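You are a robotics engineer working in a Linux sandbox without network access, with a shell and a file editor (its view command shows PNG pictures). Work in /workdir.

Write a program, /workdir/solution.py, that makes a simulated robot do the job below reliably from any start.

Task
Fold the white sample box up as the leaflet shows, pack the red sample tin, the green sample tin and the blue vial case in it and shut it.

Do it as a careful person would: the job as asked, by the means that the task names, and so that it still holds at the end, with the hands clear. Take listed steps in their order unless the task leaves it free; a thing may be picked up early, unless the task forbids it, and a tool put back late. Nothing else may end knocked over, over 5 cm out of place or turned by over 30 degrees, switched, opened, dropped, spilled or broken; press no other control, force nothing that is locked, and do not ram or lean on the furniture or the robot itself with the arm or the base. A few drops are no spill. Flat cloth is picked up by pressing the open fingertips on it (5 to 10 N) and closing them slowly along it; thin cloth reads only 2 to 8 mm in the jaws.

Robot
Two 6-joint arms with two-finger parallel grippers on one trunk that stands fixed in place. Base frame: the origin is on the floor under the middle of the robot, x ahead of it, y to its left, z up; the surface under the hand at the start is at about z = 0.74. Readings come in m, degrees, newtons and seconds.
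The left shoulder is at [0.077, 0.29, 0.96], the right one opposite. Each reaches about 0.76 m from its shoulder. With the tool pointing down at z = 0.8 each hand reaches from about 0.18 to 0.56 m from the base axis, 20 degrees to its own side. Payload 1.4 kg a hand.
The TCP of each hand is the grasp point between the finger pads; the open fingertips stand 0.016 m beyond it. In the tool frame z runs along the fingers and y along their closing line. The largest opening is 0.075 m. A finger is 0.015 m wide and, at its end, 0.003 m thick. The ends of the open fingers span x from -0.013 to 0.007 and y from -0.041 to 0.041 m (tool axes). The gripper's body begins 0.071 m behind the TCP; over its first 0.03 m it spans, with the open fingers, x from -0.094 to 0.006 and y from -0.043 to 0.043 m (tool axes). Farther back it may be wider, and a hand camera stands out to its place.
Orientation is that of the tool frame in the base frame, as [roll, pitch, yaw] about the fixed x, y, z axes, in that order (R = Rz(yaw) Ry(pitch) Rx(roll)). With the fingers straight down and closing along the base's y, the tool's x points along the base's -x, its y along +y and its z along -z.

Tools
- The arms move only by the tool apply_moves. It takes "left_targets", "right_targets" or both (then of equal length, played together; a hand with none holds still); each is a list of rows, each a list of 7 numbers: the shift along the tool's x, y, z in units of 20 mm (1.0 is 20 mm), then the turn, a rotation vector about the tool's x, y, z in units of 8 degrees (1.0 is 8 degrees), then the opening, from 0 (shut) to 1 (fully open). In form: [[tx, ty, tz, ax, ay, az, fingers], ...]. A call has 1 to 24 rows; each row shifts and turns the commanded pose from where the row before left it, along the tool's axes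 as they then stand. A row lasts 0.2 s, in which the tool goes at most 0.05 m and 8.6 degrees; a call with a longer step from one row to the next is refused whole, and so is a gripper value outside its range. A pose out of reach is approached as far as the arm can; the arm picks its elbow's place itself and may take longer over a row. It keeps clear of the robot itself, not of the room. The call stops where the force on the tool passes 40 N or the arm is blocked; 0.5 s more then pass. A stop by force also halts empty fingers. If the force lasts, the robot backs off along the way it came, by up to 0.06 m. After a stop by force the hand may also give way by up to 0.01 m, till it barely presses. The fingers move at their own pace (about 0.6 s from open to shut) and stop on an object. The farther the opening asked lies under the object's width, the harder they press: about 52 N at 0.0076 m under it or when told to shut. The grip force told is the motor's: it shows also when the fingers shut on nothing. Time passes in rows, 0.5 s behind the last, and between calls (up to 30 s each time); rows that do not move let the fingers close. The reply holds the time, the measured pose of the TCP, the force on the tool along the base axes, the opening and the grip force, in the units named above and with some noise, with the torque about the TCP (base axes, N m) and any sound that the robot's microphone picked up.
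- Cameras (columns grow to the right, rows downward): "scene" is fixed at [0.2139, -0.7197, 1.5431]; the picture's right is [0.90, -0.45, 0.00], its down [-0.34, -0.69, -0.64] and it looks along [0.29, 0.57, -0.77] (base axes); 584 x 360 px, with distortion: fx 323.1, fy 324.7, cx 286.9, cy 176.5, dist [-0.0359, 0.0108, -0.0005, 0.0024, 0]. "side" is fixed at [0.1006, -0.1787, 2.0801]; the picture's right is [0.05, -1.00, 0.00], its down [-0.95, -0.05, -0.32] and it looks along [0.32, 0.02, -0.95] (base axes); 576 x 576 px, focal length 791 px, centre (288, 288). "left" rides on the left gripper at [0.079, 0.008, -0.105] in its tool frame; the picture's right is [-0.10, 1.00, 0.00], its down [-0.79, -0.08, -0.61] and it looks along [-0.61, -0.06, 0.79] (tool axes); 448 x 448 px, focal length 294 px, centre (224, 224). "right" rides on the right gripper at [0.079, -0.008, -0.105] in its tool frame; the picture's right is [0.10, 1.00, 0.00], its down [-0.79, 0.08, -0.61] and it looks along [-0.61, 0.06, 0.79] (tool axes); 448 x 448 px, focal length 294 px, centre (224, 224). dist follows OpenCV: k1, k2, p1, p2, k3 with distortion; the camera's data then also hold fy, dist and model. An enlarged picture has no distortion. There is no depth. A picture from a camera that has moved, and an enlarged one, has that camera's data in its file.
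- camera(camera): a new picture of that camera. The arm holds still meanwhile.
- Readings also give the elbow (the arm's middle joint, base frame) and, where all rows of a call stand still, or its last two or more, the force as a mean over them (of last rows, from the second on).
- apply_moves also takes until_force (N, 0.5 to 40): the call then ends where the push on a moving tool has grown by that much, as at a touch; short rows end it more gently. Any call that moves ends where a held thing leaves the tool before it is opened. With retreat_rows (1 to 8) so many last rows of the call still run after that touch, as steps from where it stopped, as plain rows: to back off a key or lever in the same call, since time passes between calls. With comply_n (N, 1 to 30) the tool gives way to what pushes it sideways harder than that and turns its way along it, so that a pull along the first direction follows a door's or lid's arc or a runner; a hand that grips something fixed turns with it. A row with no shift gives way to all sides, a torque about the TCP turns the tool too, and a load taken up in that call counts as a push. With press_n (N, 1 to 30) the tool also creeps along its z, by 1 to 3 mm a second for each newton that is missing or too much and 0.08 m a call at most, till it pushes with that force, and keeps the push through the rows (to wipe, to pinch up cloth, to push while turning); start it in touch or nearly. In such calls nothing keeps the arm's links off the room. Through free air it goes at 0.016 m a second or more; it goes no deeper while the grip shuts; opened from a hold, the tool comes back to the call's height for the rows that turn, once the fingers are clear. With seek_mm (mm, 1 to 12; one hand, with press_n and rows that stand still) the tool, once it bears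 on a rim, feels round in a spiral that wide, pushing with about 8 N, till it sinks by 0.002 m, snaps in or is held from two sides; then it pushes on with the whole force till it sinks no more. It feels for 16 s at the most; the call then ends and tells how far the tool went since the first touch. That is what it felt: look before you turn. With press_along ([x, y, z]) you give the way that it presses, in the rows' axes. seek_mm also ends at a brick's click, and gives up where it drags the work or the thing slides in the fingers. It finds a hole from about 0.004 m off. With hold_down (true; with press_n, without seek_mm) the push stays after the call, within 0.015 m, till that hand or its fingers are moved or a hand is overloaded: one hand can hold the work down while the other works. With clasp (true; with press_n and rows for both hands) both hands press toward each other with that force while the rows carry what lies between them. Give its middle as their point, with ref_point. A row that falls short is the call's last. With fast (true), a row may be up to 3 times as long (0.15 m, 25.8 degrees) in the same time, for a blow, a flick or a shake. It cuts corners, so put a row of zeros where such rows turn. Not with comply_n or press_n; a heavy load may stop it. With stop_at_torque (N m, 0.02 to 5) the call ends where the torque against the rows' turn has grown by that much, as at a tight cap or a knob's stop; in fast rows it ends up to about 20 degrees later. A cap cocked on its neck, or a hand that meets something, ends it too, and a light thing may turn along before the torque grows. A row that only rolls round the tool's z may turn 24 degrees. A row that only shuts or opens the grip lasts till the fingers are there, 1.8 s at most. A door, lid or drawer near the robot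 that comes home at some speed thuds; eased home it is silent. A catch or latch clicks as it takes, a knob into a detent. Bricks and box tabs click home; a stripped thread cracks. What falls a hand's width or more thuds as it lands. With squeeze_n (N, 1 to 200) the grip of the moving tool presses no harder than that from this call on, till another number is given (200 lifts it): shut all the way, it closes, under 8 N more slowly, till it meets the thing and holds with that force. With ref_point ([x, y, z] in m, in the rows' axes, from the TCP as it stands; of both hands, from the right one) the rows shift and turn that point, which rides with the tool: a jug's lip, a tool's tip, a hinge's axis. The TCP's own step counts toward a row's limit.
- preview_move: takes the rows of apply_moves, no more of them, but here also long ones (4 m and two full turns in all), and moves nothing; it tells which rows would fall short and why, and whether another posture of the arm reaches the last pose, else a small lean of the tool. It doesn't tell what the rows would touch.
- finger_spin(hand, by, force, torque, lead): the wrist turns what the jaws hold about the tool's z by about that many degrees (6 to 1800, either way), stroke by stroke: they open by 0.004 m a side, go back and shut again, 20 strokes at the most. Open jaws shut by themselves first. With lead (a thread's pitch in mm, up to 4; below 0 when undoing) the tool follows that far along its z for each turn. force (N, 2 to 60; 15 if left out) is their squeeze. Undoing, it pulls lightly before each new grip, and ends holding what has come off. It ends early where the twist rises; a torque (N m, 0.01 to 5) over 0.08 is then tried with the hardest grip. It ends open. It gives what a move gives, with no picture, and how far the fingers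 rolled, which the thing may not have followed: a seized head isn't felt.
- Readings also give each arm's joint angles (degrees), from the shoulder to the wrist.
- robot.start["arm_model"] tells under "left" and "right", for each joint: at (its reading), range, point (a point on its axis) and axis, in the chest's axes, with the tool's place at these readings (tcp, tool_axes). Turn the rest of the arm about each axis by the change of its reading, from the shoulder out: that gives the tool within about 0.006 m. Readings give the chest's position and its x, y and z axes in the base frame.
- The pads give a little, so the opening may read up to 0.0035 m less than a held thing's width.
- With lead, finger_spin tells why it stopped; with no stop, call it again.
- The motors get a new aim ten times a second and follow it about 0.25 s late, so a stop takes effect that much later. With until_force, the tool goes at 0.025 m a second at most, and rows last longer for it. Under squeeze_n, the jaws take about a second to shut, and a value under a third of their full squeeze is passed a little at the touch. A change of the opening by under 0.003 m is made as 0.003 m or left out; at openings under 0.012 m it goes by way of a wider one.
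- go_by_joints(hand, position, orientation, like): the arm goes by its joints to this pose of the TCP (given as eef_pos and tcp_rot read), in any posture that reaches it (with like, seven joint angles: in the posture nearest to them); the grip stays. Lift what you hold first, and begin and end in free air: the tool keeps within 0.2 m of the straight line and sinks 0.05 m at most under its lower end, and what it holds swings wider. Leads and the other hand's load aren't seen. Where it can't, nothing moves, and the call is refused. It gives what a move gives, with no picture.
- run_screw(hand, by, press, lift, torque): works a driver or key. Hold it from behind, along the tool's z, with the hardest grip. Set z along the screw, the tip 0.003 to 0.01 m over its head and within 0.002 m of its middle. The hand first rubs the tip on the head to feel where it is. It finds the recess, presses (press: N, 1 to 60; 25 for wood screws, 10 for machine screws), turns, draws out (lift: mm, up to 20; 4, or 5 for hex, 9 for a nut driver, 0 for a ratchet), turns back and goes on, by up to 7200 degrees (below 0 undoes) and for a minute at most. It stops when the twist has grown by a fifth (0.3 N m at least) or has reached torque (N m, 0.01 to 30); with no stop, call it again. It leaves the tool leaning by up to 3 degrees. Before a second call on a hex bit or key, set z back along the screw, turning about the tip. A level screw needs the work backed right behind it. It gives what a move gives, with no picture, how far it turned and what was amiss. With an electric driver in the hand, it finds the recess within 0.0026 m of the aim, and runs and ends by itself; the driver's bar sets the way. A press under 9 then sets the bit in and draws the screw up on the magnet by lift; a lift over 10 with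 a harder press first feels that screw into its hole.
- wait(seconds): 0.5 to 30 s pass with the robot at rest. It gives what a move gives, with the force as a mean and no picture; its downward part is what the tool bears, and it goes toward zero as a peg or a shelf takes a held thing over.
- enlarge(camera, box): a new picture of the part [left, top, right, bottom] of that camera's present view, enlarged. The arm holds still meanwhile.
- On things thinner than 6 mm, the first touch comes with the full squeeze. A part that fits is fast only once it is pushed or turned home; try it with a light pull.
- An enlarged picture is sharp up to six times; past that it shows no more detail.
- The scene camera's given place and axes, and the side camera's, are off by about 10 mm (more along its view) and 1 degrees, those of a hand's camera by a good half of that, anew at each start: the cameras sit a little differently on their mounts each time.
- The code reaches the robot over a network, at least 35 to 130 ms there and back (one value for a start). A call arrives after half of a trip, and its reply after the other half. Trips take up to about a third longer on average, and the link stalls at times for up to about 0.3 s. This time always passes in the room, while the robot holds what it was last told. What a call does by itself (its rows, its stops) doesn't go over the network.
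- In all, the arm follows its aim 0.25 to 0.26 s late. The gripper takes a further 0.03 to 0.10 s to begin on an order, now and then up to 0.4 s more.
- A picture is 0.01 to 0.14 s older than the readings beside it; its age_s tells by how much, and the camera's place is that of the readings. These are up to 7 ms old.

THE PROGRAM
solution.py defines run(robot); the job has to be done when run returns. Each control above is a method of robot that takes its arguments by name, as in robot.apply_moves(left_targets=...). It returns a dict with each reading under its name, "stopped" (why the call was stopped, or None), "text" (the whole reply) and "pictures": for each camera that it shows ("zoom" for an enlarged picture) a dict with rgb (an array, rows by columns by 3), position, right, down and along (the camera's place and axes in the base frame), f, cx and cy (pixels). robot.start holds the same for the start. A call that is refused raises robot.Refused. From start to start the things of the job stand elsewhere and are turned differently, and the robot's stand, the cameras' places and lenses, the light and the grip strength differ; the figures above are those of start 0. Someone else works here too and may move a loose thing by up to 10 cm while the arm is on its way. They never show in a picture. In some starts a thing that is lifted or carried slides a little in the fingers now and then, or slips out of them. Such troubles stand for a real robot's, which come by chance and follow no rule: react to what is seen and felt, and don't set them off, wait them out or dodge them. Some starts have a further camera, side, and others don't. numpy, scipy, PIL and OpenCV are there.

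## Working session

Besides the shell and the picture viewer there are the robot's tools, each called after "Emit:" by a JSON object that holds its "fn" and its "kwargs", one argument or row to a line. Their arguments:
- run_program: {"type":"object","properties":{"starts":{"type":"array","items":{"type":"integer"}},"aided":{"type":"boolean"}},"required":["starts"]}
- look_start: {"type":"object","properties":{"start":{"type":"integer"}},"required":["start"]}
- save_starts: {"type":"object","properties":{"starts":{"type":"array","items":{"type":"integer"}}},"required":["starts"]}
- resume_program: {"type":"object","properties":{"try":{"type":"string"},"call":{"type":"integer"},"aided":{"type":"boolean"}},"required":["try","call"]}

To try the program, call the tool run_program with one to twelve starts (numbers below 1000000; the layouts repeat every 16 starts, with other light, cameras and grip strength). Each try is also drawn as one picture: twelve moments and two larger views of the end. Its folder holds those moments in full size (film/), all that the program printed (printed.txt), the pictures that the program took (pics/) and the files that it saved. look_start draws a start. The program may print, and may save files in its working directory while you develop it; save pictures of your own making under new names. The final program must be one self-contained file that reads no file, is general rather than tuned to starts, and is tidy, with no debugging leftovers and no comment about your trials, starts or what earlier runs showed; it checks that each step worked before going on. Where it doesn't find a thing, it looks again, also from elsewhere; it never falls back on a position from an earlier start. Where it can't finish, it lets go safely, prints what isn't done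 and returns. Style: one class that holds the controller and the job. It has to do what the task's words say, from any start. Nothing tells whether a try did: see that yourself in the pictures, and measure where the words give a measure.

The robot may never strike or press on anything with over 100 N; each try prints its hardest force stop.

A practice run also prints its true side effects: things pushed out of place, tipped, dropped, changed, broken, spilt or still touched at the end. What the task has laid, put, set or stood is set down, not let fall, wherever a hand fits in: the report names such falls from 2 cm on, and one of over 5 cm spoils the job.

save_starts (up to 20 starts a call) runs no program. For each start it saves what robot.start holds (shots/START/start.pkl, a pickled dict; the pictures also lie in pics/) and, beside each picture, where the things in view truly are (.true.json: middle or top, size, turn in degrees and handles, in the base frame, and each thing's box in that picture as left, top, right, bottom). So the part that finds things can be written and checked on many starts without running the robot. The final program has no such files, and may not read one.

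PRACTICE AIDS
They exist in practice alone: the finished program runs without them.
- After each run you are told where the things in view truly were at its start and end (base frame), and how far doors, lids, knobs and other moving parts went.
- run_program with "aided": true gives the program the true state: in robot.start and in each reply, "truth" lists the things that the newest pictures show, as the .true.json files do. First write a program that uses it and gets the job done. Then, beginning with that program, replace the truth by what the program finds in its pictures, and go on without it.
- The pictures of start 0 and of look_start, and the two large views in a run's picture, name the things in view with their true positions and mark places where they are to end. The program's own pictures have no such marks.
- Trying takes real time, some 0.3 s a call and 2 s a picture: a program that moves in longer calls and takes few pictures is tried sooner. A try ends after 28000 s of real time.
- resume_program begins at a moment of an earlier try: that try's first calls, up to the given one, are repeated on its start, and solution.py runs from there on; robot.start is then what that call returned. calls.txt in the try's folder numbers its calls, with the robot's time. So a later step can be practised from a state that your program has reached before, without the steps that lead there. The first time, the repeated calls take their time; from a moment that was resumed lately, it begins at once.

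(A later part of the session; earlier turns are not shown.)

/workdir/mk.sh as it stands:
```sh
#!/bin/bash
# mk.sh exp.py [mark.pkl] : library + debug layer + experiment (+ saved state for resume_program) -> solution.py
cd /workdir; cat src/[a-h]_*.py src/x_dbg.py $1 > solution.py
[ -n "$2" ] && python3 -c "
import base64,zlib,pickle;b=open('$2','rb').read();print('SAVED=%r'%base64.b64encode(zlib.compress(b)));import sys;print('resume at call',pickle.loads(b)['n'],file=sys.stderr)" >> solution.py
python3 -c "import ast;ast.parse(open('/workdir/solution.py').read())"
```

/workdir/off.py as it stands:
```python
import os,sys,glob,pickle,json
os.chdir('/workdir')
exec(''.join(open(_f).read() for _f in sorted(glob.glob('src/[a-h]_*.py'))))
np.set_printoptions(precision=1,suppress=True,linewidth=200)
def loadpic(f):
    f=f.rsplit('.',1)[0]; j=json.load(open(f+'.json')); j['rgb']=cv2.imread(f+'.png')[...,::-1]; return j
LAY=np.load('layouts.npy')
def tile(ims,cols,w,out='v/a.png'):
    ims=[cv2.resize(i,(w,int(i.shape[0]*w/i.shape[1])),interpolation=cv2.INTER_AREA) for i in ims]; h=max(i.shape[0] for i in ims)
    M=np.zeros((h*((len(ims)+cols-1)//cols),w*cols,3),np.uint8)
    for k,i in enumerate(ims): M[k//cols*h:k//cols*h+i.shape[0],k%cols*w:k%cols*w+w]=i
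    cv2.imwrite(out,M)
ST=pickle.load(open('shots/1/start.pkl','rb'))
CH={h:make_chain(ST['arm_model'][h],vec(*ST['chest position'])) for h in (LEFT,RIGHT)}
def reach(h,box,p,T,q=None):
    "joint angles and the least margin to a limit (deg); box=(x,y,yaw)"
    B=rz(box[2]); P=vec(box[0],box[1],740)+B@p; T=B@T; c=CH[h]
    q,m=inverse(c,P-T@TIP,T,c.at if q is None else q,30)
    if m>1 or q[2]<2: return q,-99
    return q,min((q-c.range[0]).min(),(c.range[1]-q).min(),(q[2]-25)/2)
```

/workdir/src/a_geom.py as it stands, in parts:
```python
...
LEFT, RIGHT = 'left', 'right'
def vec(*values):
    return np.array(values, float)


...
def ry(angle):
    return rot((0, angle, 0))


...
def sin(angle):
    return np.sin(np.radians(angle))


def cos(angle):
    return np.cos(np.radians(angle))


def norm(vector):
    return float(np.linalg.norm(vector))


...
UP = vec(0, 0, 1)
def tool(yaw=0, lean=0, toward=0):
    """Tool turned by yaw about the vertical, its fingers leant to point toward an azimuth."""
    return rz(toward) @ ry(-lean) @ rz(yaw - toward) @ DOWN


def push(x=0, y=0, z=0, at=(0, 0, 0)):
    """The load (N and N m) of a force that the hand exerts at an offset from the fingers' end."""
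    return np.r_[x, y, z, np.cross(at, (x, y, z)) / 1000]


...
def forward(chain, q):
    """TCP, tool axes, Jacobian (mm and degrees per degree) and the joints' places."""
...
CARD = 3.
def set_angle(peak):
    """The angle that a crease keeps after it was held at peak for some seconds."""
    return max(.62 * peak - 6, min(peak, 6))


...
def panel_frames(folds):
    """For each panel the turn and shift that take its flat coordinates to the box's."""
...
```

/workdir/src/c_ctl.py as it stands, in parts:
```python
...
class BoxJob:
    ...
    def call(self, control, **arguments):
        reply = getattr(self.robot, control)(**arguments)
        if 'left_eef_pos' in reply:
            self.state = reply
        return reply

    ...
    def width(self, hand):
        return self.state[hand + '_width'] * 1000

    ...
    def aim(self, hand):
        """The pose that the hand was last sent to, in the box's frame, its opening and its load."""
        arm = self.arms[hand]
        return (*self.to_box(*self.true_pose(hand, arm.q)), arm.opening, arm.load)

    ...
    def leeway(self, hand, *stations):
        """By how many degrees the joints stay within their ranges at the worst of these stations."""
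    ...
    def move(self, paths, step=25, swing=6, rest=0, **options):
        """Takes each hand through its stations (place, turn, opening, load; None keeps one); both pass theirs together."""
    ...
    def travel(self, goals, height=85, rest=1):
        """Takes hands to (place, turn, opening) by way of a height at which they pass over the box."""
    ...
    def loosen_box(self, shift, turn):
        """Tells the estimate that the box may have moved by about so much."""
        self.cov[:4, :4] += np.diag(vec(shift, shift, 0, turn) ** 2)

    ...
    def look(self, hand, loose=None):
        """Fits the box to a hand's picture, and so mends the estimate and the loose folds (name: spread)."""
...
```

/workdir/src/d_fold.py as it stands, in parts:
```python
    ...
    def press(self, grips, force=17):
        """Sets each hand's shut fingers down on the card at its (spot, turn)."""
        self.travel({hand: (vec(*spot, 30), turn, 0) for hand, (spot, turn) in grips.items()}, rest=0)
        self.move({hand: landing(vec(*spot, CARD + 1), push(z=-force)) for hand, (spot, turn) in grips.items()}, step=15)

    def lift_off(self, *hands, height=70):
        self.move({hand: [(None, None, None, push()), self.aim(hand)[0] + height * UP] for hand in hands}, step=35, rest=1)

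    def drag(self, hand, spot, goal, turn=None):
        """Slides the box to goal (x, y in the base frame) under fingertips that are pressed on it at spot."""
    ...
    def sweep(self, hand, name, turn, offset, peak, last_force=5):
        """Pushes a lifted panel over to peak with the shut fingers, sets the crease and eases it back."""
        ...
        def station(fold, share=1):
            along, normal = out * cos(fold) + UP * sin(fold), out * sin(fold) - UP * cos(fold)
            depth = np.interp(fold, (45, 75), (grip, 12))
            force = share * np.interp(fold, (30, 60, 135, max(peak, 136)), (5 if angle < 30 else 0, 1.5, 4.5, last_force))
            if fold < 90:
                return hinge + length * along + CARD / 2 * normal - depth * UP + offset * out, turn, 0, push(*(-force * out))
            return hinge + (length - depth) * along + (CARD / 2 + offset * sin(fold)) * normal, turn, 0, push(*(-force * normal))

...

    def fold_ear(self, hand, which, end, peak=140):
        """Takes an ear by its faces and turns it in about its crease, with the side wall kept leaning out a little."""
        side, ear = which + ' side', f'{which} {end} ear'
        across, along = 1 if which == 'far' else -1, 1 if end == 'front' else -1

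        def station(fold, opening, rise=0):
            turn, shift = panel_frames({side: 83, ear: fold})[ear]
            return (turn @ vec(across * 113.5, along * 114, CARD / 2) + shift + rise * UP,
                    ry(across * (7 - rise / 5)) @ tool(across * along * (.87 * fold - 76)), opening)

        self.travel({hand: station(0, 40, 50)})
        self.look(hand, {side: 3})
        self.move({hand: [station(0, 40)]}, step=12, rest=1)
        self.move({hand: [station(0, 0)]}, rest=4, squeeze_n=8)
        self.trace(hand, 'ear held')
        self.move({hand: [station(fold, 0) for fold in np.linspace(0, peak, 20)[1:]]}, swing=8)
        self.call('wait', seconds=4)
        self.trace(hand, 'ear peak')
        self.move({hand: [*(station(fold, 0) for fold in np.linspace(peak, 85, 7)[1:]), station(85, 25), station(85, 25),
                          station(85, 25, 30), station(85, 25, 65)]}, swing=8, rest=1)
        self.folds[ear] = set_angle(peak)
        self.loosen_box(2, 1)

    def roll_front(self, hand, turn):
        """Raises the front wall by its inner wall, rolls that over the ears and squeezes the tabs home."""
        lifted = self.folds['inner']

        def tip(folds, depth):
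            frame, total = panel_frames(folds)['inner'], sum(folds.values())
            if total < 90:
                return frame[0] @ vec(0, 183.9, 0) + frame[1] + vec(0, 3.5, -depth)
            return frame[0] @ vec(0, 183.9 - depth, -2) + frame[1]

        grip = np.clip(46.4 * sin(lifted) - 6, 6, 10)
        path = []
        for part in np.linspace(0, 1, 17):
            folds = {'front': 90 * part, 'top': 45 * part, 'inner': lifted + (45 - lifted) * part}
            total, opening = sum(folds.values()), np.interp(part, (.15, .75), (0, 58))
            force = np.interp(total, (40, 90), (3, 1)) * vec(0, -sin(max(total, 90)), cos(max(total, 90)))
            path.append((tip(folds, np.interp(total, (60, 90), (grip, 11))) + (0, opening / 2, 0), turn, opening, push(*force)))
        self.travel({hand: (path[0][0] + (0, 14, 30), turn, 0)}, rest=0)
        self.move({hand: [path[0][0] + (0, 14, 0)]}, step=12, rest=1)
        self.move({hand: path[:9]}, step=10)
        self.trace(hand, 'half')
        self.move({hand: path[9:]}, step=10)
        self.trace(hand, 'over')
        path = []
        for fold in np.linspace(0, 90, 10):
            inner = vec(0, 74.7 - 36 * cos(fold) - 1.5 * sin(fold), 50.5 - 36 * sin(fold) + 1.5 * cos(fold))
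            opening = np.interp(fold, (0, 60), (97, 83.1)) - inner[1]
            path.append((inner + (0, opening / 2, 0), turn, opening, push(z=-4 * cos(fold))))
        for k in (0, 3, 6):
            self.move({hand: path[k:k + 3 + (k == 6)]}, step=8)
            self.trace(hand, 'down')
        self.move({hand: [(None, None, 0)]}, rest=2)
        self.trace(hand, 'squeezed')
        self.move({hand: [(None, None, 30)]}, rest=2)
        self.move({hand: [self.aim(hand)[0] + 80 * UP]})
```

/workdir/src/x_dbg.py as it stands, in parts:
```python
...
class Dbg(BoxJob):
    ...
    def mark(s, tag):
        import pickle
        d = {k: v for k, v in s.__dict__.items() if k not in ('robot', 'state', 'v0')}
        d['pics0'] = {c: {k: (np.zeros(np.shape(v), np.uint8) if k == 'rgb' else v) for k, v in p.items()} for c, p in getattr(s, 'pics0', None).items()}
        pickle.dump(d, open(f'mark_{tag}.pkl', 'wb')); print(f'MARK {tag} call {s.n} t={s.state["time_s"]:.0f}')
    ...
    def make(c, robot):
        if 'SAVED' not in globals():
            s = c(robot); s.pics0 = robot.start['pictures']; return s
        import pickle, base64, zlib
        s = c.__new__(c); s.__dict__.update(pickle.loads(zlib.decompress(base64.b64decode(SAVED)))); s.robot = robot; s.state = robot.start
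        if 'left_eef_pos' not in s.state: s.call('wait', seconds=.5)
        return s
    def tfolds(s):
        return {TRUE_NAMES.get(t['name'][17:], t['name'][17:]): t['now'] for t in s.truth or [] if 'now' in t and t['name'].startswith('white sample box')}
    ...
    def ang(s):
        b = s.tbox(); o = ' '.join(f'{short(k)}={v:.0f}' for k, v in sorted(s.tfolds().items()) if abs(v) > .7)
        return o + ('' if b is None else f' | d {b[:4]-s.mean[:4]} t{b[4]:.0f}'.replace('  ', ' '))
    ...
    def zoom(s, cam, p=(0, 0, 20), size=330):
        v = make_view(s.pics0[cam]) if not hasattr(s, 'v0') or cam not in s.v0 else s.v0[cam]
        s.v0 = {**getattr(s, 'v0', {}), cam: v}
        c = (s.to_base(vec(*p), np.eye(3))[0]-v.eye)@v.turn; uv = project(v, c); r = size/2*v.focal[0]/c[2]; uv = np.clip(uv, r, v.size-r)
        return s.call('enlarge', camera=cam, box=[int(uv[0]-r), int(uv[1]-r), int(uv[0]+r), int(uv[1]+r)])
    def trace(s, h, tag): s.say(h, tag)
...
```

```bash
cd /workdir; python3 - <<'E'
s=open('src/d_fold.py').read()
a=s.index("    def roll_front(")
new='''    def roll_front(self, hand, turn):
        """Raises the front wall by its inner wall, rolls that over the ears and squeezes the tabs home."""
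        lifted = self.folds['inner']

        def station(front, top, inner, depth, opening, force):
            """One fingertip on the inner wall's outer face, the other that opening farther forward."""
            frame, total = panel_frames({'front': front, 'top': top, 'inner': inner})['inner'], front + top + inner
            if total < 90:
                place, along = frame[0] @ vec(0, 183.9, 0) + frame[1] + vec(0, 3.5, -depth), vec(0, -1, 0)
            else:
                place, along = frame[0] @ vec(0, 183.9 - depth, 0) + frame[1], vec(0, -sin(total), cos(total))
                place = place + vec(0, np.interp(total, (150, 210), (3, 0)), 0)
            opening = opening if opening > 0 else 83.1 - opening - place[1]
            return place + (0, opening / 2, 0), turn, opening, push(*(force * along))

        grip = np.clip(46.4 * sin(lifted) - 6, 6, 10)
        path = [station(90 * part, 13 * min(1, 3 * part), lifted + (62 - lifted) * part, np.interp(part, (.2, .5), (grip, 11)),
                        np.interp(part, (.15, .75), (.1, 58)), np.interp(part, (.1, .5), (3, 1.5))) for part in np.linspace(0, 1, 17)]
        self.travel({hand: (path[0][0] + (0, 14, 30), turn, 0)}, rest=0)
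        self.move({hand: [path[0][0] + (0, 14, 0)]}, step=12, rest=1)
        self.move({hand: path}, step=10)
        self.trace(hand, 'over')
        self.move({hand: [station(90, 13, inner, 10, -gap, force) for inner, gap, force in ((72, 16, 3), (82, 15, 4), (92, 14, 5))]}, step=8, rest=1)
        self.trace(hand, 'flat')
        self.move({hand: [station(90, 13, inner, 10, -gap, force) for inner, gap, force in ((102, 12, 5), (112, 9, 6), (122, 6, 6))]}, step=8, rest=1)
        self.trace(hand, 'down')
        self.move({hand: [station(90, 30, 115, 10, -3, 6), station(90, 55, 95, 10, -1, 5)]}, step=8, rest=1)
        self.trace(hand, 'down')
        self.move({hand: [station(90, 75, 88, 10, -.1, 3), (*station(90, 90, 90, 10, -.1, 0)[:2], 9, push(z=-3))]}, step=8, rest=1)
        self.trace(hand, 'down')
        self.move({hand: [(None, None, 0)]}, rest=2)
        self.trace(hand, 'squeezed')
        self.move({hand: [(None, None, 30, push())]}, rest=2)
        self.move({hand: [self.aim(hand)[0] + 80 * UP]})
        self.folds.update({'front': 90, 'top': 90, 'inner': 90, 'far side': 90, 'near side': 90, 'far front ear': 90, 'near front ear': 90})
'''
s=s[:a]+new
s=s.replace("panel_frames({side: 83, ear: fold})","panel_frames({side: 85, ear: fold})").replace("ry(across * (7 - rise / 5))","ry(across * (5 - rise / 6))")
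open('src/d_fold.py','w').write(s)
E
cat > exp/g3.py <<'E'


def run(robot):
    s = Dbg.make(robot); R = RIGHT; L = LEFT
    s.folds.update(s.tfolds())
    s.sweep(R, 'far side', tool(0, 18, 50), 8, 160, 20); s.look(R, {'far side': 5}); print(s.ang())
    s.folds.update(s.tfolds())
    s.sweep(R, 'near side', tool(80, 3, 0), 4, 160, 20); s.look(R, {'near side': 5}); print(s.ang()); s.mark('sides')
    s.folds.update(s.tfolds())
    for which in ('far', 'near'):
        s.fold_ear(R, which, 'back')
    s.lift_off(L); s.travel({L: (vec(0, 220, 110), tool(0), 75)})
    s.drag(R, (0, 0), vec(380, -5), tool(0)); s.look(R); print(s.ang())
    s.travel({R: (vec(0, -60, 80), tool(0, 30, 70), 0)}); s.look(R)
    s.press({R: ((0, -30), tool(0, 30, 70))})
    for which in ('far', 'near'):
        s.fold_ear(L, which, 'front')
    s.look(L); print(s.ang()); s.mark('ears')
    s.folds.update(s.tfolds())
    s.roll_front(L, tool(0))
    s.look(L); print(s.ang()); s.zoom('side', (0, 60, 20), 300)
    s.mark('front')
E
./mk.sh exp/g3.py runs/048_start15/mark_sides.pkl
```

```text
resume at call 94
```

Emit:
{"fn": "resume_program", "kwargs": {
  "try": "048_start15",
  "call": 94,
  "aided": true
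}}

```text
start 15: the program ran to its end; ended at 389 s after 65 calls; force stops 0; side effects: shipper is still touched; picture: runs/049_start15/film.png
truly, at the start (base frame, m): white sample box middle [0.353, -0.045, 0.741], turned -172.0 degrees; red sample tin middle [0.588, 0.24, 0.75], turned 145.0 degrees; white sample box inside top [0.353, -0.047, 0.743], turned -172.0 degrees; green sample tin middle [0.267, 0.242, 0.75], turned -108.0 degrees; blue vial case middle [0.358, 0.295, 0.75], turned -3.0 degrees; white sample box right side middle [0.243, -0.061, 0.741], turned to 0.0 degrees (shut 90.0, open 0.0); white sample box right front ear middle [0.228, 0.045, 0.741], turned to -0.0 degrees (shut 90.0, open 0.0); white sample box front wall middle [0.338, 0.06, 0.741], turned to -0.0 degrees (shut 90.0, open 0.0); white sample box wall top middle [0.334, 0.088, 0.741], turned to -0.0 degrees (shut 90.0, open 0.0); white sample box inner wall middle [0.33, 0.115, 0.741], turned to 0.0 degrees (shut 90.0, open 0.0); white sample box right back ear middle [0.258, -0.166, 0.741], turned to 0.0 degrees (shut 90.0, open 0.0); white sample box back wall middle [0.368, -0.15, 0.741], turned to -0.0 degrees (shut 90.0, open 0.0); white sample box left side middle [0.463, -0.029, 0.741], turned to 0.0 degrees (shut 90.0, open 0.0); white sample box left front ear middle [0.447, 0.077, 0.741], turned to -0.0 degrees (shut 90.0, open 0.0); white sample box left back ear middle [0.478, -0.134, 0.741], turned to 0.0 degrees (shut 90.0, open 0.0); white sample box right lid wing middle [0.283, -0.268, 0.741], turned to 0.0 degrees (shut 90.0, open 0.0)
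truly, at the end (base frame, m): white sample box middle [0.392, -0.018, 0.741], turned 179.0 degrees; red sample tin middle [0.588, 0.24, 0.75], turned 145.0 degrees; white sample box inside top [0.392, -0.02, 0.743], turned 179.0 degrees; green sample tin middle [0.267, 0.242, 0.75], turned -108.0 degrees; blue vial case middle [0.358, 0.295, 0.75], turned -3.0 degrees; white sample box inner wall middle [0.394, 0.091, 0.804], turned to 69.1 degrees (shut 90.0, open 0.0); white sample box back wall middle [0.39, -0.124, 0.742], turned to 0.2 degrees (shut 90.0, open 0.0); white sample box right back ear middle [0.328, -0.101, 0.769], turned to 77.3 degrees (shut 90.0, open 0.0); white sample box wall top middle [0.394, 0.1, 0.78], turned to 1.4 degrees (shut 90.0, open 0.0); white sample box left back ear middle [0.453, -0.103, 0.768], turned to 77.5 degrees (shut 90.0, open 0.0); white sample box right side middle [0.303, -0.017, 0.766], turned to 83.5 degrees (shut 90.0, open 0.0); white sample box front wall middle [0.394, 0.08, 0.759], turned to 46.7 degrees (shut 90.0, open 0.0); white sample box left front ear middle [0.453, 0.063, 0.769], turned to 82.1 degrees (shut 90.0, open 0.0); white sample box left side middle [0.481, -0.019, 0.766], turned to 84.8 degrees (shut 90.0, open 0.0); white sample box right front ear middle [0.288, 0.086, 0.764], turned to -34.2 degrees (shut 90.0, open 0.0); white sample box lid middle [0.389, -0.225, 0.742], turned to -0.3 degrees (shut 90.0, open 0.0)
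truly, parts that move: white sample box right side turns from 90 (shut) to 0 (open) degrees: 0 at the start, 0 to 156.5 on the way, 83.5 at the end; white sample box right front ear turns from 90 (shut) to 0 (open) degrees: -0 at the start, -64.4 to 0.3 on the way, -34.2 at the end; white sample box front wall turns from 90 (shut) to 0 (open) degrees: -0 at the start, -0.3 to 84.5 on the way, 46.7 at the end; white sample box wall top turns from 90 (shut) to 0 (open) degrees: -0 at the start, -1.2 to 14 on the way, 1.4 at the end; white sample box inner wall turns from 90 (shut) to 0 (open) degrees: 0 at the start, 0 to 122.8 on the way, 69.1 at the end; white sample box right back ear turns from 90 (shut) to 0 (open) degrees: 0 at the start, -64.3 to 135.1 on the way, 77.3 at the end; white sample box back wall turns from 90 (shut) to 0 (open) degrees: -0 at the start, -0 to 0.2 on the way, 0.2 at the end; white sample box left side turns from 90 (shut) to 0 (open) degrees: 0 at the start, 0 to 142.2 on the way, 84.8 at the end
 inner=20 nbe=77 nfe=-34 ns=84 top=-1 | d [ 5.4 1.6 -0.6 0.4] t0
130 look r ok 188 / 221 dp [-2.3  2.7  0.9] dr [ 0.1 -0.2  0.4] 
134 look l ok 158 / 194 dp [-2.4 -0.4 -0.6] dr [ 1.3 -0.6  0.1] fs=84
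136 ear held l [ 81.  113.2  31.8] e [-7.8 -0.8  3.4] r [-0.3  2.1 -0.2] F [-9.2  4.4  0.9] w 2.7 g 12 fbe=78 ffe=14 fs=83 inner=20 nbe=77 nfe=-34 ns=84 top=-1 | d [ 3.1 3.4 -0.6 0.4] t0
138 ear peak l [64.6 54.  32.6] e [-1.4  3.3  2.1] r [0.5 0.6 0.1] F [ 3.3 -2.   0.4] w 2.7 g 11 fbe=78 ffe=137 fs=83 inner=20 nbe=77 nfe=-34 ns=84 top=-1 | d [ 3.1 3.4 -0.6 0.4] t0
141 look l ok 101 / 153 dp [ 2.8 -1.3 -0.2] dr [-0.3 -0.4  0.2] ns=93
143 ear held l [-114.9  122.7   37.1] e [-26.    8.7   8.7] r [ 1.   5.9 -0.9] F [-1.7  5.4 19.8] w 1.5 g 12 fbe=78 ffe=79 fs=85 inner=20 nbe=77 nfe=-32 ns=81 top=-1 | d [ 3.9 3.3 -0.6 0.5] t0
145 ear peak l [-66.4  50.3  30.1] e [-0.5 -0.4 -0.3] r [ 0.3  0.1 -0.1] F [-3.1  3.7  1.1] w 0.0 g 0 fbe=78 ffe=79 fs=85 inner=20 nbe=77 nfe=-32 ns=81 top=-1 | d [ 3.9 2.3 -0.6 0.5] t0
147 look l ok 113 / 193 dp [-1.8 -0.3  0.4] dr [ 0.1  0.1 -0.2] 
fbe=78 ffe=79 fs=85 inner=20 nbe=77 nfe=-32 ns=81 top=-1 | d [ 3.  1.9 -0.6 0.4] t0
MARK ears call 147 t=368
150 over l [ 0.9 82.6 70.6] e [1.3 4.9 2.7] r [ 0.7 -0.1  0.3] F [-4.3  4.6  3.1] w 57.4 g 0 fbe=78 ffe=87 fs=81 front=79 inner=66 nbe=77 nfe=-35 ns=82 top=14 | d [ 3.  1.9 -0.6 0.4] t0
151 flat l [ 1.6 77.3 52.2] e [1.6 6.1 3. ] r [ 1.3 -0.1  0.1] F [ 0.1 -0.6  8. ] w 51.3 g 0 fbe=78 ffe=87 fs=82 front=79 inner=95 nbe=77 nfe=-35 ns=82 top=13 | d [ 3.  1.9 -0.6 0.4] t0
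152 down l [ 2.3 73.  43.4] e [ 2.7  2.3 10.8] r [ 0.  -0.4  0.4] F [ 1.4 -3.1 11.4] w 38.4 g 6 fbe=78 ffe=88 fs=86 front=81 inner=105 nbe=77 nfe=-35 ns=81 top=12 | d [ 3.  1.9 -0.6 0.4] t0
153 down l [ 2.7 73.9 41.8] e [ 2.6  3.4 18.2] r [ 0.  -0.4  0.2] F [ 0.7 -2.3 12.4] w 34.2 g 8 fbe=78 ffe=89 fs=87 front=82 inner=111 nbe=77 nfe=-36 ns=81 top=9 | d [ 3.  2.9 -0.6 0.4] t0
154 down l [ 3.3 72.4 37.8] e [ 3.8 -6.1 24.9] r [-2.  -0.3 -0.2] F [ 2.8 -1.6 13.2] w 31.5 g 13 fbe=78 ffe=89 fs=88 front=83 inner=117 nbe=77 nfe=-38 ns=82 top=8 | d [4. 2.9 0.4 0.4] t0
155 squeezed l [ 4.6 74.  37.5] e [ 5.1 -4.5 24.5] r [-2.  -0.6 -0.4] F [ 1.1  1.4 11.3] w 24.7 g 6 fbe=78 ffe=89 fs=89 front=84 inner=123 nbe=77 nfe=-42 ns=82 top=9 | d [ 5.  3.9 0.4 -0.6] t0
158 look l BAD 11 / 21 dp [-0.  0. -0.] dr [-0.  0.  0.] 
fbe=78 ffe=82 fs=85 front=47 inner=69 nbe=77 nfe=-34 ns=84 top=1 | d [ 5.  3.9 -0.6 -0.6] t0
MARK front call 159 t=388
```

```bash
cd /workdir; cat $(ls -d runs/* | tail -1)/printed.txt | cut -c1-200
```

```text
96 look r ok 119 / 155 dp [ 0.   0.4 -0.1] dr [ 0. -0.  0.] fs=84
99 peak r [ 69.8 -49.9  12. ] e [16.8 -4.9 -6.5] r [-1.1 -3.5 -0.7] F [ 6.1 -0.5 11.2] w 0.0 g 40 fbe=-17 ffe=-17 fs=142 fw=26 inner=20 nfe=-12 ns=85 top=-1 | d [ 1.2 3.7 -0.6 1.4] t0
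101 look r ok 87 / 138 dp [ 0.5 -0.   0.4] dr [ 0.  -0.1  0.2] fs=85
fbe=-6 ffe=-6 fs=84 fw=26 inner=20 nbe=-12 nfe=-12 ns=85 top=-1 | d [ 1.1 3.1 -0.6 1.6] t0
103 look r ok 44 / 67 dp [ 0.8 -2.2 -0.5] dr [-0.3  0.1  0. ] ns=85
106 peak r [-52.  -36.2  15.1] e [ 0.3 -1.2 -1.8] r [0.8 0.9 0.7] F [-10.3  -6.9  19.3] w 0.0 g 40 fbe=-6 ffe=-6 fs=84 inner=20 nbe=-64 nfe=-64 ns=156 top=-1 | d [ 2.2 2.5 -0.6 1.7] t0
108 look r ok 55 / 99 dp [ 0.3  0.8 -0. ] dr [-0.   0.  -0.4] ns=92
fbe=-6 ffe=-6 fs=84 inner=20 nbe=-34 nfe=-34 ns=92 nw=25 top=-1 | d [ 2.8 2.6 -0.6 1.3] t0
MARK sides call 108 t=258
110 look r ok 148 / 160 dp [-1.   1.8  0.4] dr [0.2 0.2 0.1] fs=84
112 ear held r [  82.6 -113.7   29.1] e [-6.2  0.3  0.7] r [0.7 1.9 0.2] F [-2.1  0.   2.6] w 2.7 g 11 fbe=13 ffe=-6 fs=82 fw=26 inner=20 nfe=-34 ns=92 top=-1 | d [ 2.8 3.4 -0.6 1.4] t0
114 ear peak r [ 65.7 -53.5  31.4] e [-0.2 -2.7  1. ] r [-0.2  0.1  0.1] F [2.9 0.6 0.3] w 2.7 g 12 fbe=136 ffe=-6 fs=84 fw=26 inner=20 nfe=-34 ns=92 top=-1 | d [ 2.8 3.4 -0.6 1.4] t0
117 look r ok 111 / 140 dp [0.1 4.4 1.1] dr [ 0.4 -0.4 -0.1] ns=93
119 ear held r [ -80.1 -117.9   23.9] e [ 8.8 -3.9 -4.5] r [-1.  -1.9 -1.1] F [ 1.8 -1.4  0.2] w 3.0 g 5 ffe=-6 fs=84 inner=20 nbe=13 nfe=-34 ns=82 nw=25 top=-1 | d [2.1 5.8 0.4 1.1] t0
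121 ear peak r [-60.4 -45.4  28.5] e [ 4.9  4.8 -2.6] r [ 1.  -1.  -0.4] F [2.2 2.3 1.6] w 3.0 g 6 fbe=78 ffe=-6 fs=84 inner=20 nbe=135 nfe=-34 ns=82 nw=25 top=-1 | d [ 2.1 5.8 -0.6 1.1] t0
128 look r ok 115 / 177 dp [-1.9 14.4 -1.1] dr [-0.2  0.3 -0.7] 
fbe=78 ffe=-6 fs=84 inner=20 nbe=77 nfe=-34 ns=84 top=-1 | d [ 5.4 1.6 -0.6 0.4] t0
130 look r ok 188 / 221 dp [-2.3  2.7  0.9] dr [ 0.1 -0.2  0.4] 
134 look l ok 158 / 194 dp [-2.4 -0.4 -0.6] dr [ 1.3 -0.6  0.1] fs=84
136 ear held l [ 81.  113.2  31.8] e [-7.8 -0.8  3.4] r [-0.3  2.1 -0.2] F [-9.2  4.4  0.9] w 2.7 g 12 fbe=78 ffe=14 fs=83 inner=20 nbe=77 nfe=-34 ns=84 top=-1 | d [ 3.1 3.4 -0.6 0.4] t0
138 ear peak l [64.6 54.  32.6] e [-1.4  3.3  2.1] r [0.5 0.6 0.1] F [ 3.3 -2.   0.4] w 2.7 g 11 fbe=78 ffe=137 fs=83 inner=20 nbe=77 nfe=-34 ns=84 top=-1 | d [ 3.1 3.4 -0.6 0.4] t0
141 look l ok 101 / 153 dp [ 2.8 -1.3 -0.2] dr [-0.3 -0.4  0.2] ns=93
143 ear held l [-114.9  122.7   37.1] e [-26.    8.7   8.7] r [ 1.   5.9 -0.9] F [-1.7  5.4 19.8] w 1.5 g 12 fbe=78 ffe=79 fs=85 inner=20 nbe=77 nfe=-32 ns=81 top=-1 | d [ 3.9 3.3 -0.6 0.5] t0
145 ear peak l [-66.4  50.3  30.1] e [-0.5 -0.4 -0.3] r [ 0.3  0.1 -0.1] F [-3.1  3.7  1.1] w 0.0 g 0 fbe=78 ffe=79 fs=85 inner=20 nbe=77 nfe=-32 ns=81 top=-1 | d [ 3.9 2.3 -0.6 0.5] t0
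147 look l ok 113 / 193 dp [-1.8 -0.3  0.4] dr [ 0.1  0.1 -0.2] 
fbe=78 ffe=79 fs=85 inner=20 nbe=77 nfe=-32 ns=81 top=-1 | d [ 3.  1.9 -0.6 0.4] t0
MARK ears call 147 t=368
150 over l [ 0.9 82.6 70.6] e [1.3 4.9 2.7] r [ 0.7 -0.1  0.3] F [-4.3  4.6  3.1] w 57.4 g 0 fbe=78 ffe=87 fs=81 front=79 inner=66 nbe=77 nfe=-35 ns=82 top=14 | d [ 3.  1.9 -0.6 0.4] t0
151 flat l [ 1.6 77.3 52.2] e [1.6 6.1 3. ] r [ 1.3 -0.1  0.1] F [ 0.1 -0.6  8. ] w 51.3 g 0 fbe=78 ffe=87 fs=82 front=79 inner=95 nbe=77 nfe=-35 ns=82 top=13 | d [ 3.  1.9 -0.6 0.4] t0
152 down l [ 2.3 73.  43.4] e [ 2.7  2.3 10.8] r [ 0.  -0.4  0.4] F [ 1.4 -3.1 11.4] w 38.4 g 6 fbe=78 ffe=88 fs=86 front=81 inner=105 nbe=77 nfe=-35 ns=81 top=12 | d [ 3.  1.9 -0.6 0.4] t0
153 down l [ 2.7 73.9 41.8] e [ 2.6  3.4 18.2] r [ 0.  -0.4  0.2] F [ 0.7 -2.3 12.4] w 34.2 g 8 fbe=78 ffe=89 fs=87 front=82 inner=111 nbe=77 nfe=-36 ns=81 top=9 | d [ 3.  2.9 -0.6 0.4] t0
154 down l [ 3.3 72.4 37.8] e [ 3.8 -6.1 24.9] r [-2.  -0.3 -0.2] F [ 2.8 -1.6 13.2] w 31.5 g 13 fbe=78 ffe=89 fs=88 front=83 inner=117 nbe=77 nfe=-38 ns=82 top=8 | d [4. 2.9 0.4 0.4] t0
155 squeezed l [ 4.6 74.  37.5] e [ 5.1 -4.5 24.5] r [-2.  -0.6 -0.4] F [ 1.1  1.4 11.3] w 24.7 g 6 fbe=78 ffe=89 fs=89 front=84 inner=123 nbe=77 nfe=-42 ns=82 top=9 | d [ 5.  3.9 0.4 -0.6] t0
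158 look l BAD 11 / 21 dp [-0.  0. -0.] dr [-0.  0.  0.] 
fbe=78 ffe=82 fs=85 front=47 inner=69 nbe=77 nfe=-34 ns=84 top=1 | d [ 5.  3.9 -0.6 -0.6] t0
MARK front call 159 t=388
```

```bash
cd /workdir
cat > exp/g4.py <<'E'


def run(robot):
    s = Dbg.make(robot); R = RIGHT; L = LEFT; hand = L; turn = tool(0)
    s.folds.update(s.tfolds()); self = s
    lifted = self.folds['inner']

    def station(front, top, inner, depth, opening, force):
        frame, total = panel_frames({'front': front, 'top': top, 'inner': inner})['inner'], front + top + inner
        if total < 90:
            place, along = frame[0] @ vec(0, 183.9, 0) + frame[1] + vec(0, 3.5, -depth), vec(0, -1, 0)
        else:
            place, along = frame[0] @ vec(0, 183.9 - depth, 0) + frame[1], vec(0, -sin(total), cos(total))
            place = place + vec(0, np.interp(total, (150, 210), (3, 0)), 0)
        opening = opening if opening > 0 else 83.1 - opening - place[1]
        return place + (0, opening / 2, 0), turn, opening, push(*(force * along))

    grip = np.clip(46.4 * sin(lifted) - 6, 6, 10)
    path = [station(97 * part, 13 * min(1, 3 * part), lifted + (58 - lifted) * part, np.interp(part, (.2, .5), (grip, 10)),
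                    np.interp(part, (.15, .75), (.1, 58)), np.interp(part, (.1, .5), (3, 3))) for part in np.linspace(0, 1, 17)]
    self.travel({hand: (path[0][0] + (0, 14, 30), turn, 0)}, rest=0)
    self.move({hand: [path[0][0] + (0, 14, 0)]}, step=12, rest=1, squeeze_n=200)
    self.move({hand: path}, step=10)
    self.trace(hand, 'over')
    self.move({hand: [station(96, 13, inner, 9, -gap, force) for inner, gap, force in ((70, 14, 4), (80, 12, 5), (90, 10, 6))]}, step=8, rest=1)
    self.trace(hand, 'flat')
    self.move({hand: [station(94, 13, inner, 9, -gap, force) for inner, gap, force in ((100, 8, 7), (110, 6, 8))]}, step=8, rest=1)
    self.trace(hand, 'down')
    for k in range(3):
        self.move({hand: [station(82, 13, 115, 9, -14, 8)]}, step=8, rest=1); self.trace(hand, 'out')
        self.move({hand: [station(102, 13, 110, 9, -1, 8)]}, step=8, rest=1); self.trace(hand, 'in')
    s.zoom('side', (0, 60, 20), 260)
    self.move({hand: [station(92, 20, 120, 9, -2, 8), station(90, 55, 95, 9, -1, 7)]}, step=8, rest=1)
    self.trace(hand, 'down')
    self.move({hand: [station(90, 75, 88, 9, -.1, 5), (*station(90, 90, 90, 9, -.1, 0)[:2], 9, push(z=-5))]}, step=8, rest=1)
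    self.trace(hand, 'down')
    self.move({hand: [(None, None, 0)]}, rest=2)
    self.trace(hand, 'squeezed'); s.zoom('side', (0, 60, 20), 260)
    self.move({hand: [(None, None, 30, push())]}, rest=2)
    self.trace(hand, 'open')
    self.move({hand: [self.aim(hand)[0] + 80 * UP]})
    s.folds.update(s.tfolds())
    s.look(L); print(s.ang()); s.zoom('side', (0, 60, 20), 300)
    s.mark('front')
E
./mk.sh exp/g4.py runs/048_start15/mark_ears.pkl
```

```text
resume at call 133
```

Emit:
{"fn": "resume_program", "kwargs": {
  "try": "048_start15",
  "call": 133,
  "aided": true
}}

```text
start 15: the program ran to its end; ended at 362 s after 20 calls; force stops 0; side effects: shipper is still touched; picture: runs/050_start15/film.png
truly, at the start (base frame, m): white sample box middle [0.353, -0.045, 0.741], turned -172.0 degrees; red sample tin middle [0.588, 0.24, 0.75], turned 145.0 degrees; white sample box inside top [0.353, -0.047, 0.743], turned -172.0 degrees; green sample tin middle [0.267, 0.242, 0.75], turned -108.0 degrees; blue vial case middle [0.358, 0.295, 0.75], turned -3.0 degrees; white sample box right side middle [0.243, -0.061, 0.741], turned to 0.0 degrees (shut 90.0, open 0.0); white sample box right front ear middle [0.228, 0.045, 0.741], turned to -0.0 degrees (shut 90.0, open 0.0); white sample box front wall middle [0.338, 0.06, 0.741], turned to -0.0 degrees (shut 90.0, open 0.0); white sample box wall top middle [0.334, 0.088, 0.741], turned to -0.0 degrees (shut 90.0, open 0.0); white sample box inner wall middle [0.33, 0.115, 0.741], turned to 0.0 degrees (shut 90.0, open 0.0); white sample box right back ear middle [0.258, -0.166, 0.741], turned to 0.0 degrees (shut 90.0, open 0.0); white sample box back wall middle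 [0.368, -0.15, 0.741], turned to -0.0 degrees (shut 90.0, open 0.0); white sample box left side middle [0.463, -0.029, 0.741], turned to 0.0 degrees (shut 90.0, open 0.0); white sample box left front ear middle [0.447, 0.077, 0.741], turned to -0.0 degrees (shut 90.0, open 0.0); white sample box left back ear middle [0.478, -0.134, 0.741], turned to 0.0 degrees (shut 90.0, open 0.0); white sample box right lid wing middle [0.283, -0.268, 0.741], turned to 0.0 degrees (shut 90.0, open 0.0)
truly, at the end (base frame, m): white sample box middle [0.39, -0.015, 0.741], turned -179.0 degrees; red sample tin middle [0.588, 0.24, 0.75], turned 145.0 degrees; white sample box inside top [0.39, -0.017, 0.743], turned -179.0 degrees; green sample tin middle [0.267, 0.242, 0.75], turned -108.0 degrees; blue vial case middle [0.358, 0.295, 0.75], turned -3.0 degrees; white sample box inner wall middle [0.389, 0.079, 0.8], turned to 72.0 degrees (shut 90.0, open 0.0); white sample box back wall middle [0.391, -0.122, 0.742], turned to 0.3 degrees (shut 90.0, open 0.0); white sample box right back ear middle [0.329, -0.1, 0.768], turned to 77.7 degrees (shut 90.0, open 0.0); white sample box wall top middle [0.389, 0.098, 0.783], turned to 22.4 degrees (shut 90.0, open 0.0); white sample box left back ear middle [0.453, -0.099, 0.768], turned to 77.5 degrees (shut 90.0, open 0.0); white sample box right side middle [0.301, -0.016, 0.766], turned to 84.8 degrees (shut 90.0, open 0.0); white sample box front wall middle [0.389, 0.082, 0.761], turned to 51.0 degrees (shut 90.0, open 0.0); white sample box left front ear middle [0.449, 0.067, 0.769], turned to 82.7 degrees (shut 90.0, open 0.0); white sample box right front ear middle [0.329, 0.066, 0.769], turned to 83.1 degrees (shut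 90.0, open 0.0); white sample box left side middle [0.479, -0.015, 0.766], turned to 84.2 degrees (shut 90.0, open 0.0); white sample box lid middle [0.392, -0.223, 0.742], turned to -0.3 degrees (shut 90.0, open 0.0)
truly, parts that move: white sample box right side turns from 90 (shut) to 0 (open) degrees: 0 at the start, 0 to 87.4 on the way, 84.8 at the end; white sample box right front ear turns from 90 (shut) to 0 (open) degrees: -0 at the start, -11.7 to 135.1 on the way, 83.1 at the end; white sample box front wall turns from 90 (shut) to 0 (open) degrees: -0 at the start, -0 to 91.1 on the way, 51 at the end; white sample box wall top turns from 90 (shut) to 0 (open) degrees: -0 at the start, -1.2 to 49.7 on the way, 22.4 at the end; white sample box inner wall turns from 90 (shut) to 0 (open) degrees: 0 at the start, 0 to 124.4 on the way, 72 at the end; white sample box right back ear turns from 90 (shut) to 0 (open) degrees: 0 at the start, -11.7 to 135.7 on the way, 77.7 at the end; white sample box back wall turns from 90 (shut) to 0 (open) degrees: -0 at the start, -0 to 0.3 on the way, 0.3 at the end; white sample box left side turns from 90 (shut) to 0 (open) degrees: 0 at the start, 0 to 87.4 on the way, 84.2 at the end
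s=80 front=91 inner=63 nbe=78 nfe=93 ns=79 top=15 | d [ 2.2 2.7 -0.7 1.3] t0
137 flat l [ 1.  69.1 49.9] e [1.  3.1 3.9] r [ 0.2 -0.1  0. ] F [ 1.8 -1.  10.1] w 54.3 g 0 fbe=78 ffe=92 fs=80 front=91 inner=88 nbe=78 nfe=92 ns=79 top=11 | d [ 2.2 2.7 -0.7 1.3] t0
138 down l [ 0.9 68.6 44.5] e [1.4 2.2 8.9] r [-0.1 -0.3  0.1] F [-0.8 -4.6 12.1] w 44.5 g 2 fbe=78 ffe=90 fs=80 front=89 inner=97 nbe=78 nfe=89 ns=80 top=11 | d [ 2.2 2.7 -0.7 1.3] t0
139 out l [ 0.4 68.9 41.1] e [ 0.4 -7.1  1.6] r [-0.9 -0.6  0.1] F [ 1.7 -7.8  7.2] w 42.2 g 3 fbe=78 ffe=90 fs=81 front=89 inner=101 nbe=78 nfe=90 ns=81 top=11 | d [ 2.2 2.7 -0.7 1.3] t0
140 in l [ 0.5 70.7 38.4] e [0.5 8.3 8.1] r [0.9 0.4 0.2] F [-3.6 -0.2 10. ] w 41.8 g 2 fbe=78 ffe=90 fs=82 front=90 inner=105 nbe=78 nfe=90 ns=82 top=12 | d [ 2.2 2.7 -0.7 1.3] t0
141 out l [ 0.5 71.3 35.8] e [ 0.3 -4.9 -3.6] r [-0.6 -0.4 -0.1] F [ 4.1 -7.   4.4] w 41.8 g 2 fbe=78 ffe=90 fs=82 front=90 inner=108 nbe=78 nfe=90 ns=82 top=13 | d [ 2.2 2.7 -0.7 1.3] t0
142 in l [ 0.2 72.9 34.3] e [ 0.1 10.4  4. ] r [ 1.   0.5 -0.1] F [-3.1  1.5  8.7] w 41.8 g 1 fbe=78 ffe=90 fs=83 front=90 inner=112 nbe=78 nfe=90 ns=83 top=13 | d [ 2.2 2.7 -0.7 1.3] t0
143 out l [ 0.6 73.3 32.6] e [ 0.6 -2.6 -6.9] r [ 0.  -0.2 -0. ] F [ 4.3 -7.4  4. ] w 41.8 g 2 fbe=78 ffe=90 fs=83 front=90 inner=114 nbe=78 nfe=90 ns=83 top=14 | d [ 2.2 2.7 -0.7 1.3] t0
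144 in l [ 0.2 74.8 31.6] e [ 0.4 12.6  1.3] r [1.8 0.4 0.1] F [-3.4  0.2  7.6] w 41.8 g 1 fbe=78 ffe=90 fs=84 front=90 inner=116 nbe=78 nfe=90 ns=84 top=14 | d [ 2.2 2.7 -0.7 1.3] t0
146 down l [ 0.9 70.4 30.3] e [0.1 0.7 5.9] r [ 0.7  0.1 -0. ] F [ 1.  -7.6  9.8] w 29.6 g 12 fbe=78 ffe=90 fs=84 front=90 inner=120 nbe=78 nfe=90 ns=84 top=16 | d [ 2.2 2.7 -0.7 1.3] t0
147 down l [ 1.  73.4 28.6] e [ 1.4 -5.  16.4] r [-1.6 -0.1 -0.1] F [ 4.6 -2.7 12. ] w 17.5 g 43 fbe=78 ffe=90 fs=86 front=90 inner=122 nbe=78 nfe=90 ns=86 top=32 | d [ 2.2 2.7 -0.7 1.3] t0
148 squeezed l [ 1.1 76.7 28.3] e [ 1.5 -1.7 16. ] r [-1.  -0.1 -0.2] F [ 1.8 -0.9  9.4] w 9.5 g 40 fbe=78 ffe=90 fs=87 front=91 inner=124 nbe=78 nfe=90 ns=87 top=49 | d [ 2.2 2.7 -0.7 1.3] t0
150 open l [ 3.1 73.4 23. ] e [ 3.6 -5.1 11.5] r [-1.8 -0.6 -0.3] F [ 0.6 -1.   2.3] w 30.0 g 0 fbe=78 ffe=90 fs=87 front=88 inner=112 nbe=78 nfe=90 ns=87 top=37 | d [ 2.2 2.7 -0.7 1.3] t0
152 look l ok 55 / 61 dp [1.  0.5 0.7] dr [-0.2 -0.2 -0.1] 
fbe=78 ffe=83 fs=84 front=51 inner=72 nbe=78 nfe=83 ns=85 top=22 | d [ 1.9 3.6 -0.7 1.3] t0
MARK front call 153 t=362
```

```bash
cd /workdir; cat $(ls -d runs/* | tail -1)/printed.txt | cut -c1-200 | head -8
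```

```text
136 over l [ 0.3 70.2 64.3] e [ 1.1  0.6 -1.5] r [-0.1  0.1 -0.4] F [-4.9  5.2  3.4] w 57.4 g 0 fbe=78 ffe=94 fs=80 front=91 inner=63 nbe=78 nfe=93 ns=79 top=15 | d [ 2.2 2.7 -0.7 1.3] t0
137 flat l [ 1.  69.1 49.9] e [1.  3.1 3.9] r [ 0.2 -0.1  0. ] F [ 1.8 -1.  10.1] w 54.3 g 0 fbe=78 ffe=92 fs=80 front=91 inner=88 nbe=78 nfe=92 ns=79 top=11 | d [ 2.2 2.7 -0.7 1.3] t0
138 down l [ 0.9 68.6 44.5] e [1.4 2.2 8.9] r [-0.1 -0.3  0.1] F [-0.8 -4.6 12.1] w 44.5 g 2 fbe=78 ffe=90 fs=80 front=89 inner=97 nbe=78 nfe=89 ns=80 top=11 | d [ 2.2 2.7 -0.7 1.3] t0
139 out l [ 0.4 68.9 41.1] e [ 0.4 -7.1  1.6] r [-0.9 -0.6  0.1] F [ 1.7 -7.8  7.2] w 42.2 g 3 fbe=78 ffe=90 fs=81 front=89 inner=101 nbe=78 nfe=90 ns=81 top=11 | d [ 2.2 2.7 -0.7 1.3] t0
140 in l [ 0.5 70.7 38.4] e [0.5 8.3 8.1] r [0.9 0.4 0.2] F [-3.6 -0.2 10. ] w 41.8 g 2 fbe=78 ffe=90 fs=82 front=90 inner=105 nbe=78 nfe=90 ns=82 top=12 | d [ 2.2 2.7 -0.7 1.3] t0
141 out l [ 0.5 71.3 35.8] e [ 0.3 -4.9 -3.6] r [-0.6 -0.4 -0.1] F [ 4.1 -7.   4.4] w 41.8 g 2 fbe=78 ffe=90 fs=82 front=90 inner=108 nbe=78 nfe=90 ns=82 top=13 | d [ 2.2 2.7 -0.7 1.3] t0
142 in l [ 0.2 72.9 34.3] e [ 0.1 10.4  4. ] r [ 1.   0.5 -0.1] F [-3.1  1.5  8.7] w 41.8 g 1 fbe=78 ffe=90 fs=83 front=90 inner=112 nbe=78 nfe=90 ns=83 top=13 | d [ 2.2 2.7 -0.7 1.3] t0
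143 out l [ 0.6 73.3 32.6] e [ 0.6 -2.6 -6.9] r [ 0.  -0.2 -0. ] F [ 4.3 -7.4  4. ] w 41.8 g 2 fbe=78 ffe=90 fs=83 front=90 inner=114 nbe=78 nfe=90 ns=83 top=14 | d [ 2.2 2.7 -0.7 1.3] t0
```

```bash
cd /workdir; cat > /tmp/e.py <<'E'
exec(open('/workdir/off.py').read())
for hand,end,box in ((RIGHT,'back',(400,-60,0)),(LEFT,'front',(390,-15,0)),(LEFT,'front',(390,-40,0))):
  for which in ('far','near'):
    side, ear = which + ' side', f'{which} {end} ear'
    across, along = 1 if which == 'far' else -1, 1 if end == 'front' else -1
    o=[]
    for fold in (-35,-20,0,15,90,140):
        turn, shift = panel_frames({side: 90, ear: fold})[ear]
        p=turn @ vec(across * 113.5, along * 114, CARD / 2) + shift
        q,m=reach(hand,box,p,tool(across*along*(fold-90)))
        o.append(f'{fold}:{q[5]:.0f}/{m:.0f}')
    print(hand,ear,box,*o)
E
python3 /tmp/e.py
```

```text
right far back ear (400, -60, 0) -35:-103/15 -20:-88/26 0:-68/25 15:-53/25 90:20/24 140:70/25
right near back ear (400, -60, 0) -35:148/-99 -20:131/-13 0:108/10 15:92/26 90:26/41 140:-14/40
left far front ear (390, -15, 0) -35:-94/21 -20:-79/20 0:-60/19 15:-45/19 90:29/19 140:79/20
left near front ear (390, -15, 0) -35:148/-99 -20:147/-29 0:123/-5 15:106/12 90:36/36 140:-5/33
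left far front ear (390, -40, 0) -35:-92/17 -20:-77/17 0:-57/16 15:-42/15 90:32/15 140:81/17
left near front ear (390, -40, 0) -35:148/-99 -20:148/-99 0:127/-9 15:110/8 90:39/33 140:-2/30
```

```bash
cd /workdir; python3 - <<'E'
s=open('src/d_fold.py').read()
a=s.index("    def fold_ear(")
b=s.index("    def roll_front(")
new='''    def fold_ear(self, hand, which, end, peak=138):
        """Takes an ear by its faces and turns it in about its crease, while the side wall stays upright."""
        side, ear = which + ' side', f'{which} {end} ear'
        across, along = 1 if which == 'far' else -1, 1 if end == 'front' else -1

        def spot(fold, radius=36):
            return vec(across * (86.5 - radius * sin(fold)), along * (78.2 + radius * cos(fold)), 29)

        def station(fold, opening, rise=0):
            return spot(fold) + rise * UP, tool(across * along * (fold - 90)), opening

        first = next((fold for fold in (0, 8, 16) if self.leeway(hand, station(fold, 0)) > 4), 24)
        inward = (spot(first + 1) - spot(first - 1)) / norm(spot(first + 1) - spot(first - 1))
        around = spot(self.folds[ear] - 24, 44) + 24 * inward
        self.travel({hand: (around + 50 * UP, station(first, 0)[1], 48)})
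        self.look(hand, {side: 3, ear: 5})
        self.move({hand: [around + 8 * UP, around]}, step=12, rest=1)
        self.move({hand: [((around + spot(first)) / 2, None, 30), station(first, 14), station(first, 0)]}, step=8, rest=3, squeeze_n=8)
        self.trace(hand, 'ear held')
        held = self.width(hand) > 1.8
        if held:
            self.move({hand: [station(fold, 0) for fold in np.linspace(first, peak, 18)[1:]]}, swing=8)
            self.call('wait', seconds=4)
            self.trace(hand, 'ear peak')
            held = self.width(hand) > 1.5
            self.move({hand: [station(fold, 0) for fold in np.linspace(peak, 85, 8)[1:]]}, swing=8)
        place = self.aim(hand)[0]
        self.move({hand: [(None, None, 25), (), place + 30 * UP, place + 60 * UP]}, rest=1, squeeze_n=200)
        self.folds[ear] = set_angle(peak) if held else self.folds[ear]
        self.loosen_box(2, 1)
        return held

'''
s=s[:a]+new+s[b:]
s=s.replace("depth = np.interp(fold, (45, 75), (grip, 12))","depth = np.interp(fold, (45, 75), (grip, 12)) if angle < 60 else 7")
open('src/d_fold.py','w').write(s)
g=open('exp/g4.py').read()
body=g[g.index("    lifted = self"):g.index("    self.move({hand: [station(94")]
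open('exp/g5.py','w').write('''

def run(robot):
    s = Dbg.make(robot); R = RIGHT; L = LEFT; hand = L; turn = tool(0); self = s
    s.folds.update(s.tfolds())
    s.sweep(R, 'far side', tool(0, 18, 50), 8, 156, 19); s.look(R, {'far side': 5}); print(s.ang()); s.mark('sides')
    s.folds.update(s.tfolds())
    for which in ('far', 'near'):
        s.fold_ear(R, which, 'back')
    s.lift_off(L); s.travel({L: (vec(0, 220, 110), tool(0), 75)})
    s.drag(R, (0, 0), vec(380, -5), tool(0)); s.look(R); print(s.ang())
    s.travel({R: (vec(0, -60, 80), tool(0, 30, 70), 0)}); s.look(R)
    s.press({R: ((0, -30), tool(0, 30, 70))})
    for which in ('far', 'near'):
        s.fold_ear(L, which, 'front')
    s.look(L); print(s.ang()); s.mark('ears')
    s.folds.update(s.tfolds())
'''+body+'''    self.move({hand: [station(94, 13, inner, 9, -gap, force) for inner, gap, force in ((100, 8, 7), (110, 6, 7), (120, 4, 7))]}, step=8, rest=1)
    self.trace(hand, 'down')
    self.move({hand: [station(92, 25, 120, 9, -2, 7), station(90, 55, 95, 9, -1, 6)]}, step=8, rest=1)
    self.trace(hand, 'down')
    self.move({hand: [station(90, 75, 88, 9, -.1, 4), (*station(90, 90, 90, 9, -.1, 0)[:2], 9, push(z=-5))]}, step=8, rest=1)
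    self.trace(hand, 'down')
    self.move({hand: [(None, None, 0)]}, rest=2)
    self.trace(hand, 'squeezed')
    for k in range(3):
        self.move({hand: [(None, None, 15)]}, rest=1); self.trace(hand, 'eased')
        self.move({hand: [(None, None, 0)]}, rest=2); self.trace(hand, 'squeezed')
    s.mark('squeezed')
    self.move({hand: [(None, None, 30, push())]}, rest=2)
    self.trace(hand, 'open')
    self.move({hand: [self.aim(hand)[0] + 80 * UP]})
    s.folds.update(s.tfolds())
    s.look(L); print(s.ang()); s.zoom('side', (0, 60, 20), 300)
    s.mark('front')
''')
E
./mk.sh exp/g5.py runs/049_start15/mark_sides.pkl
```

```text
resume at call 108
```

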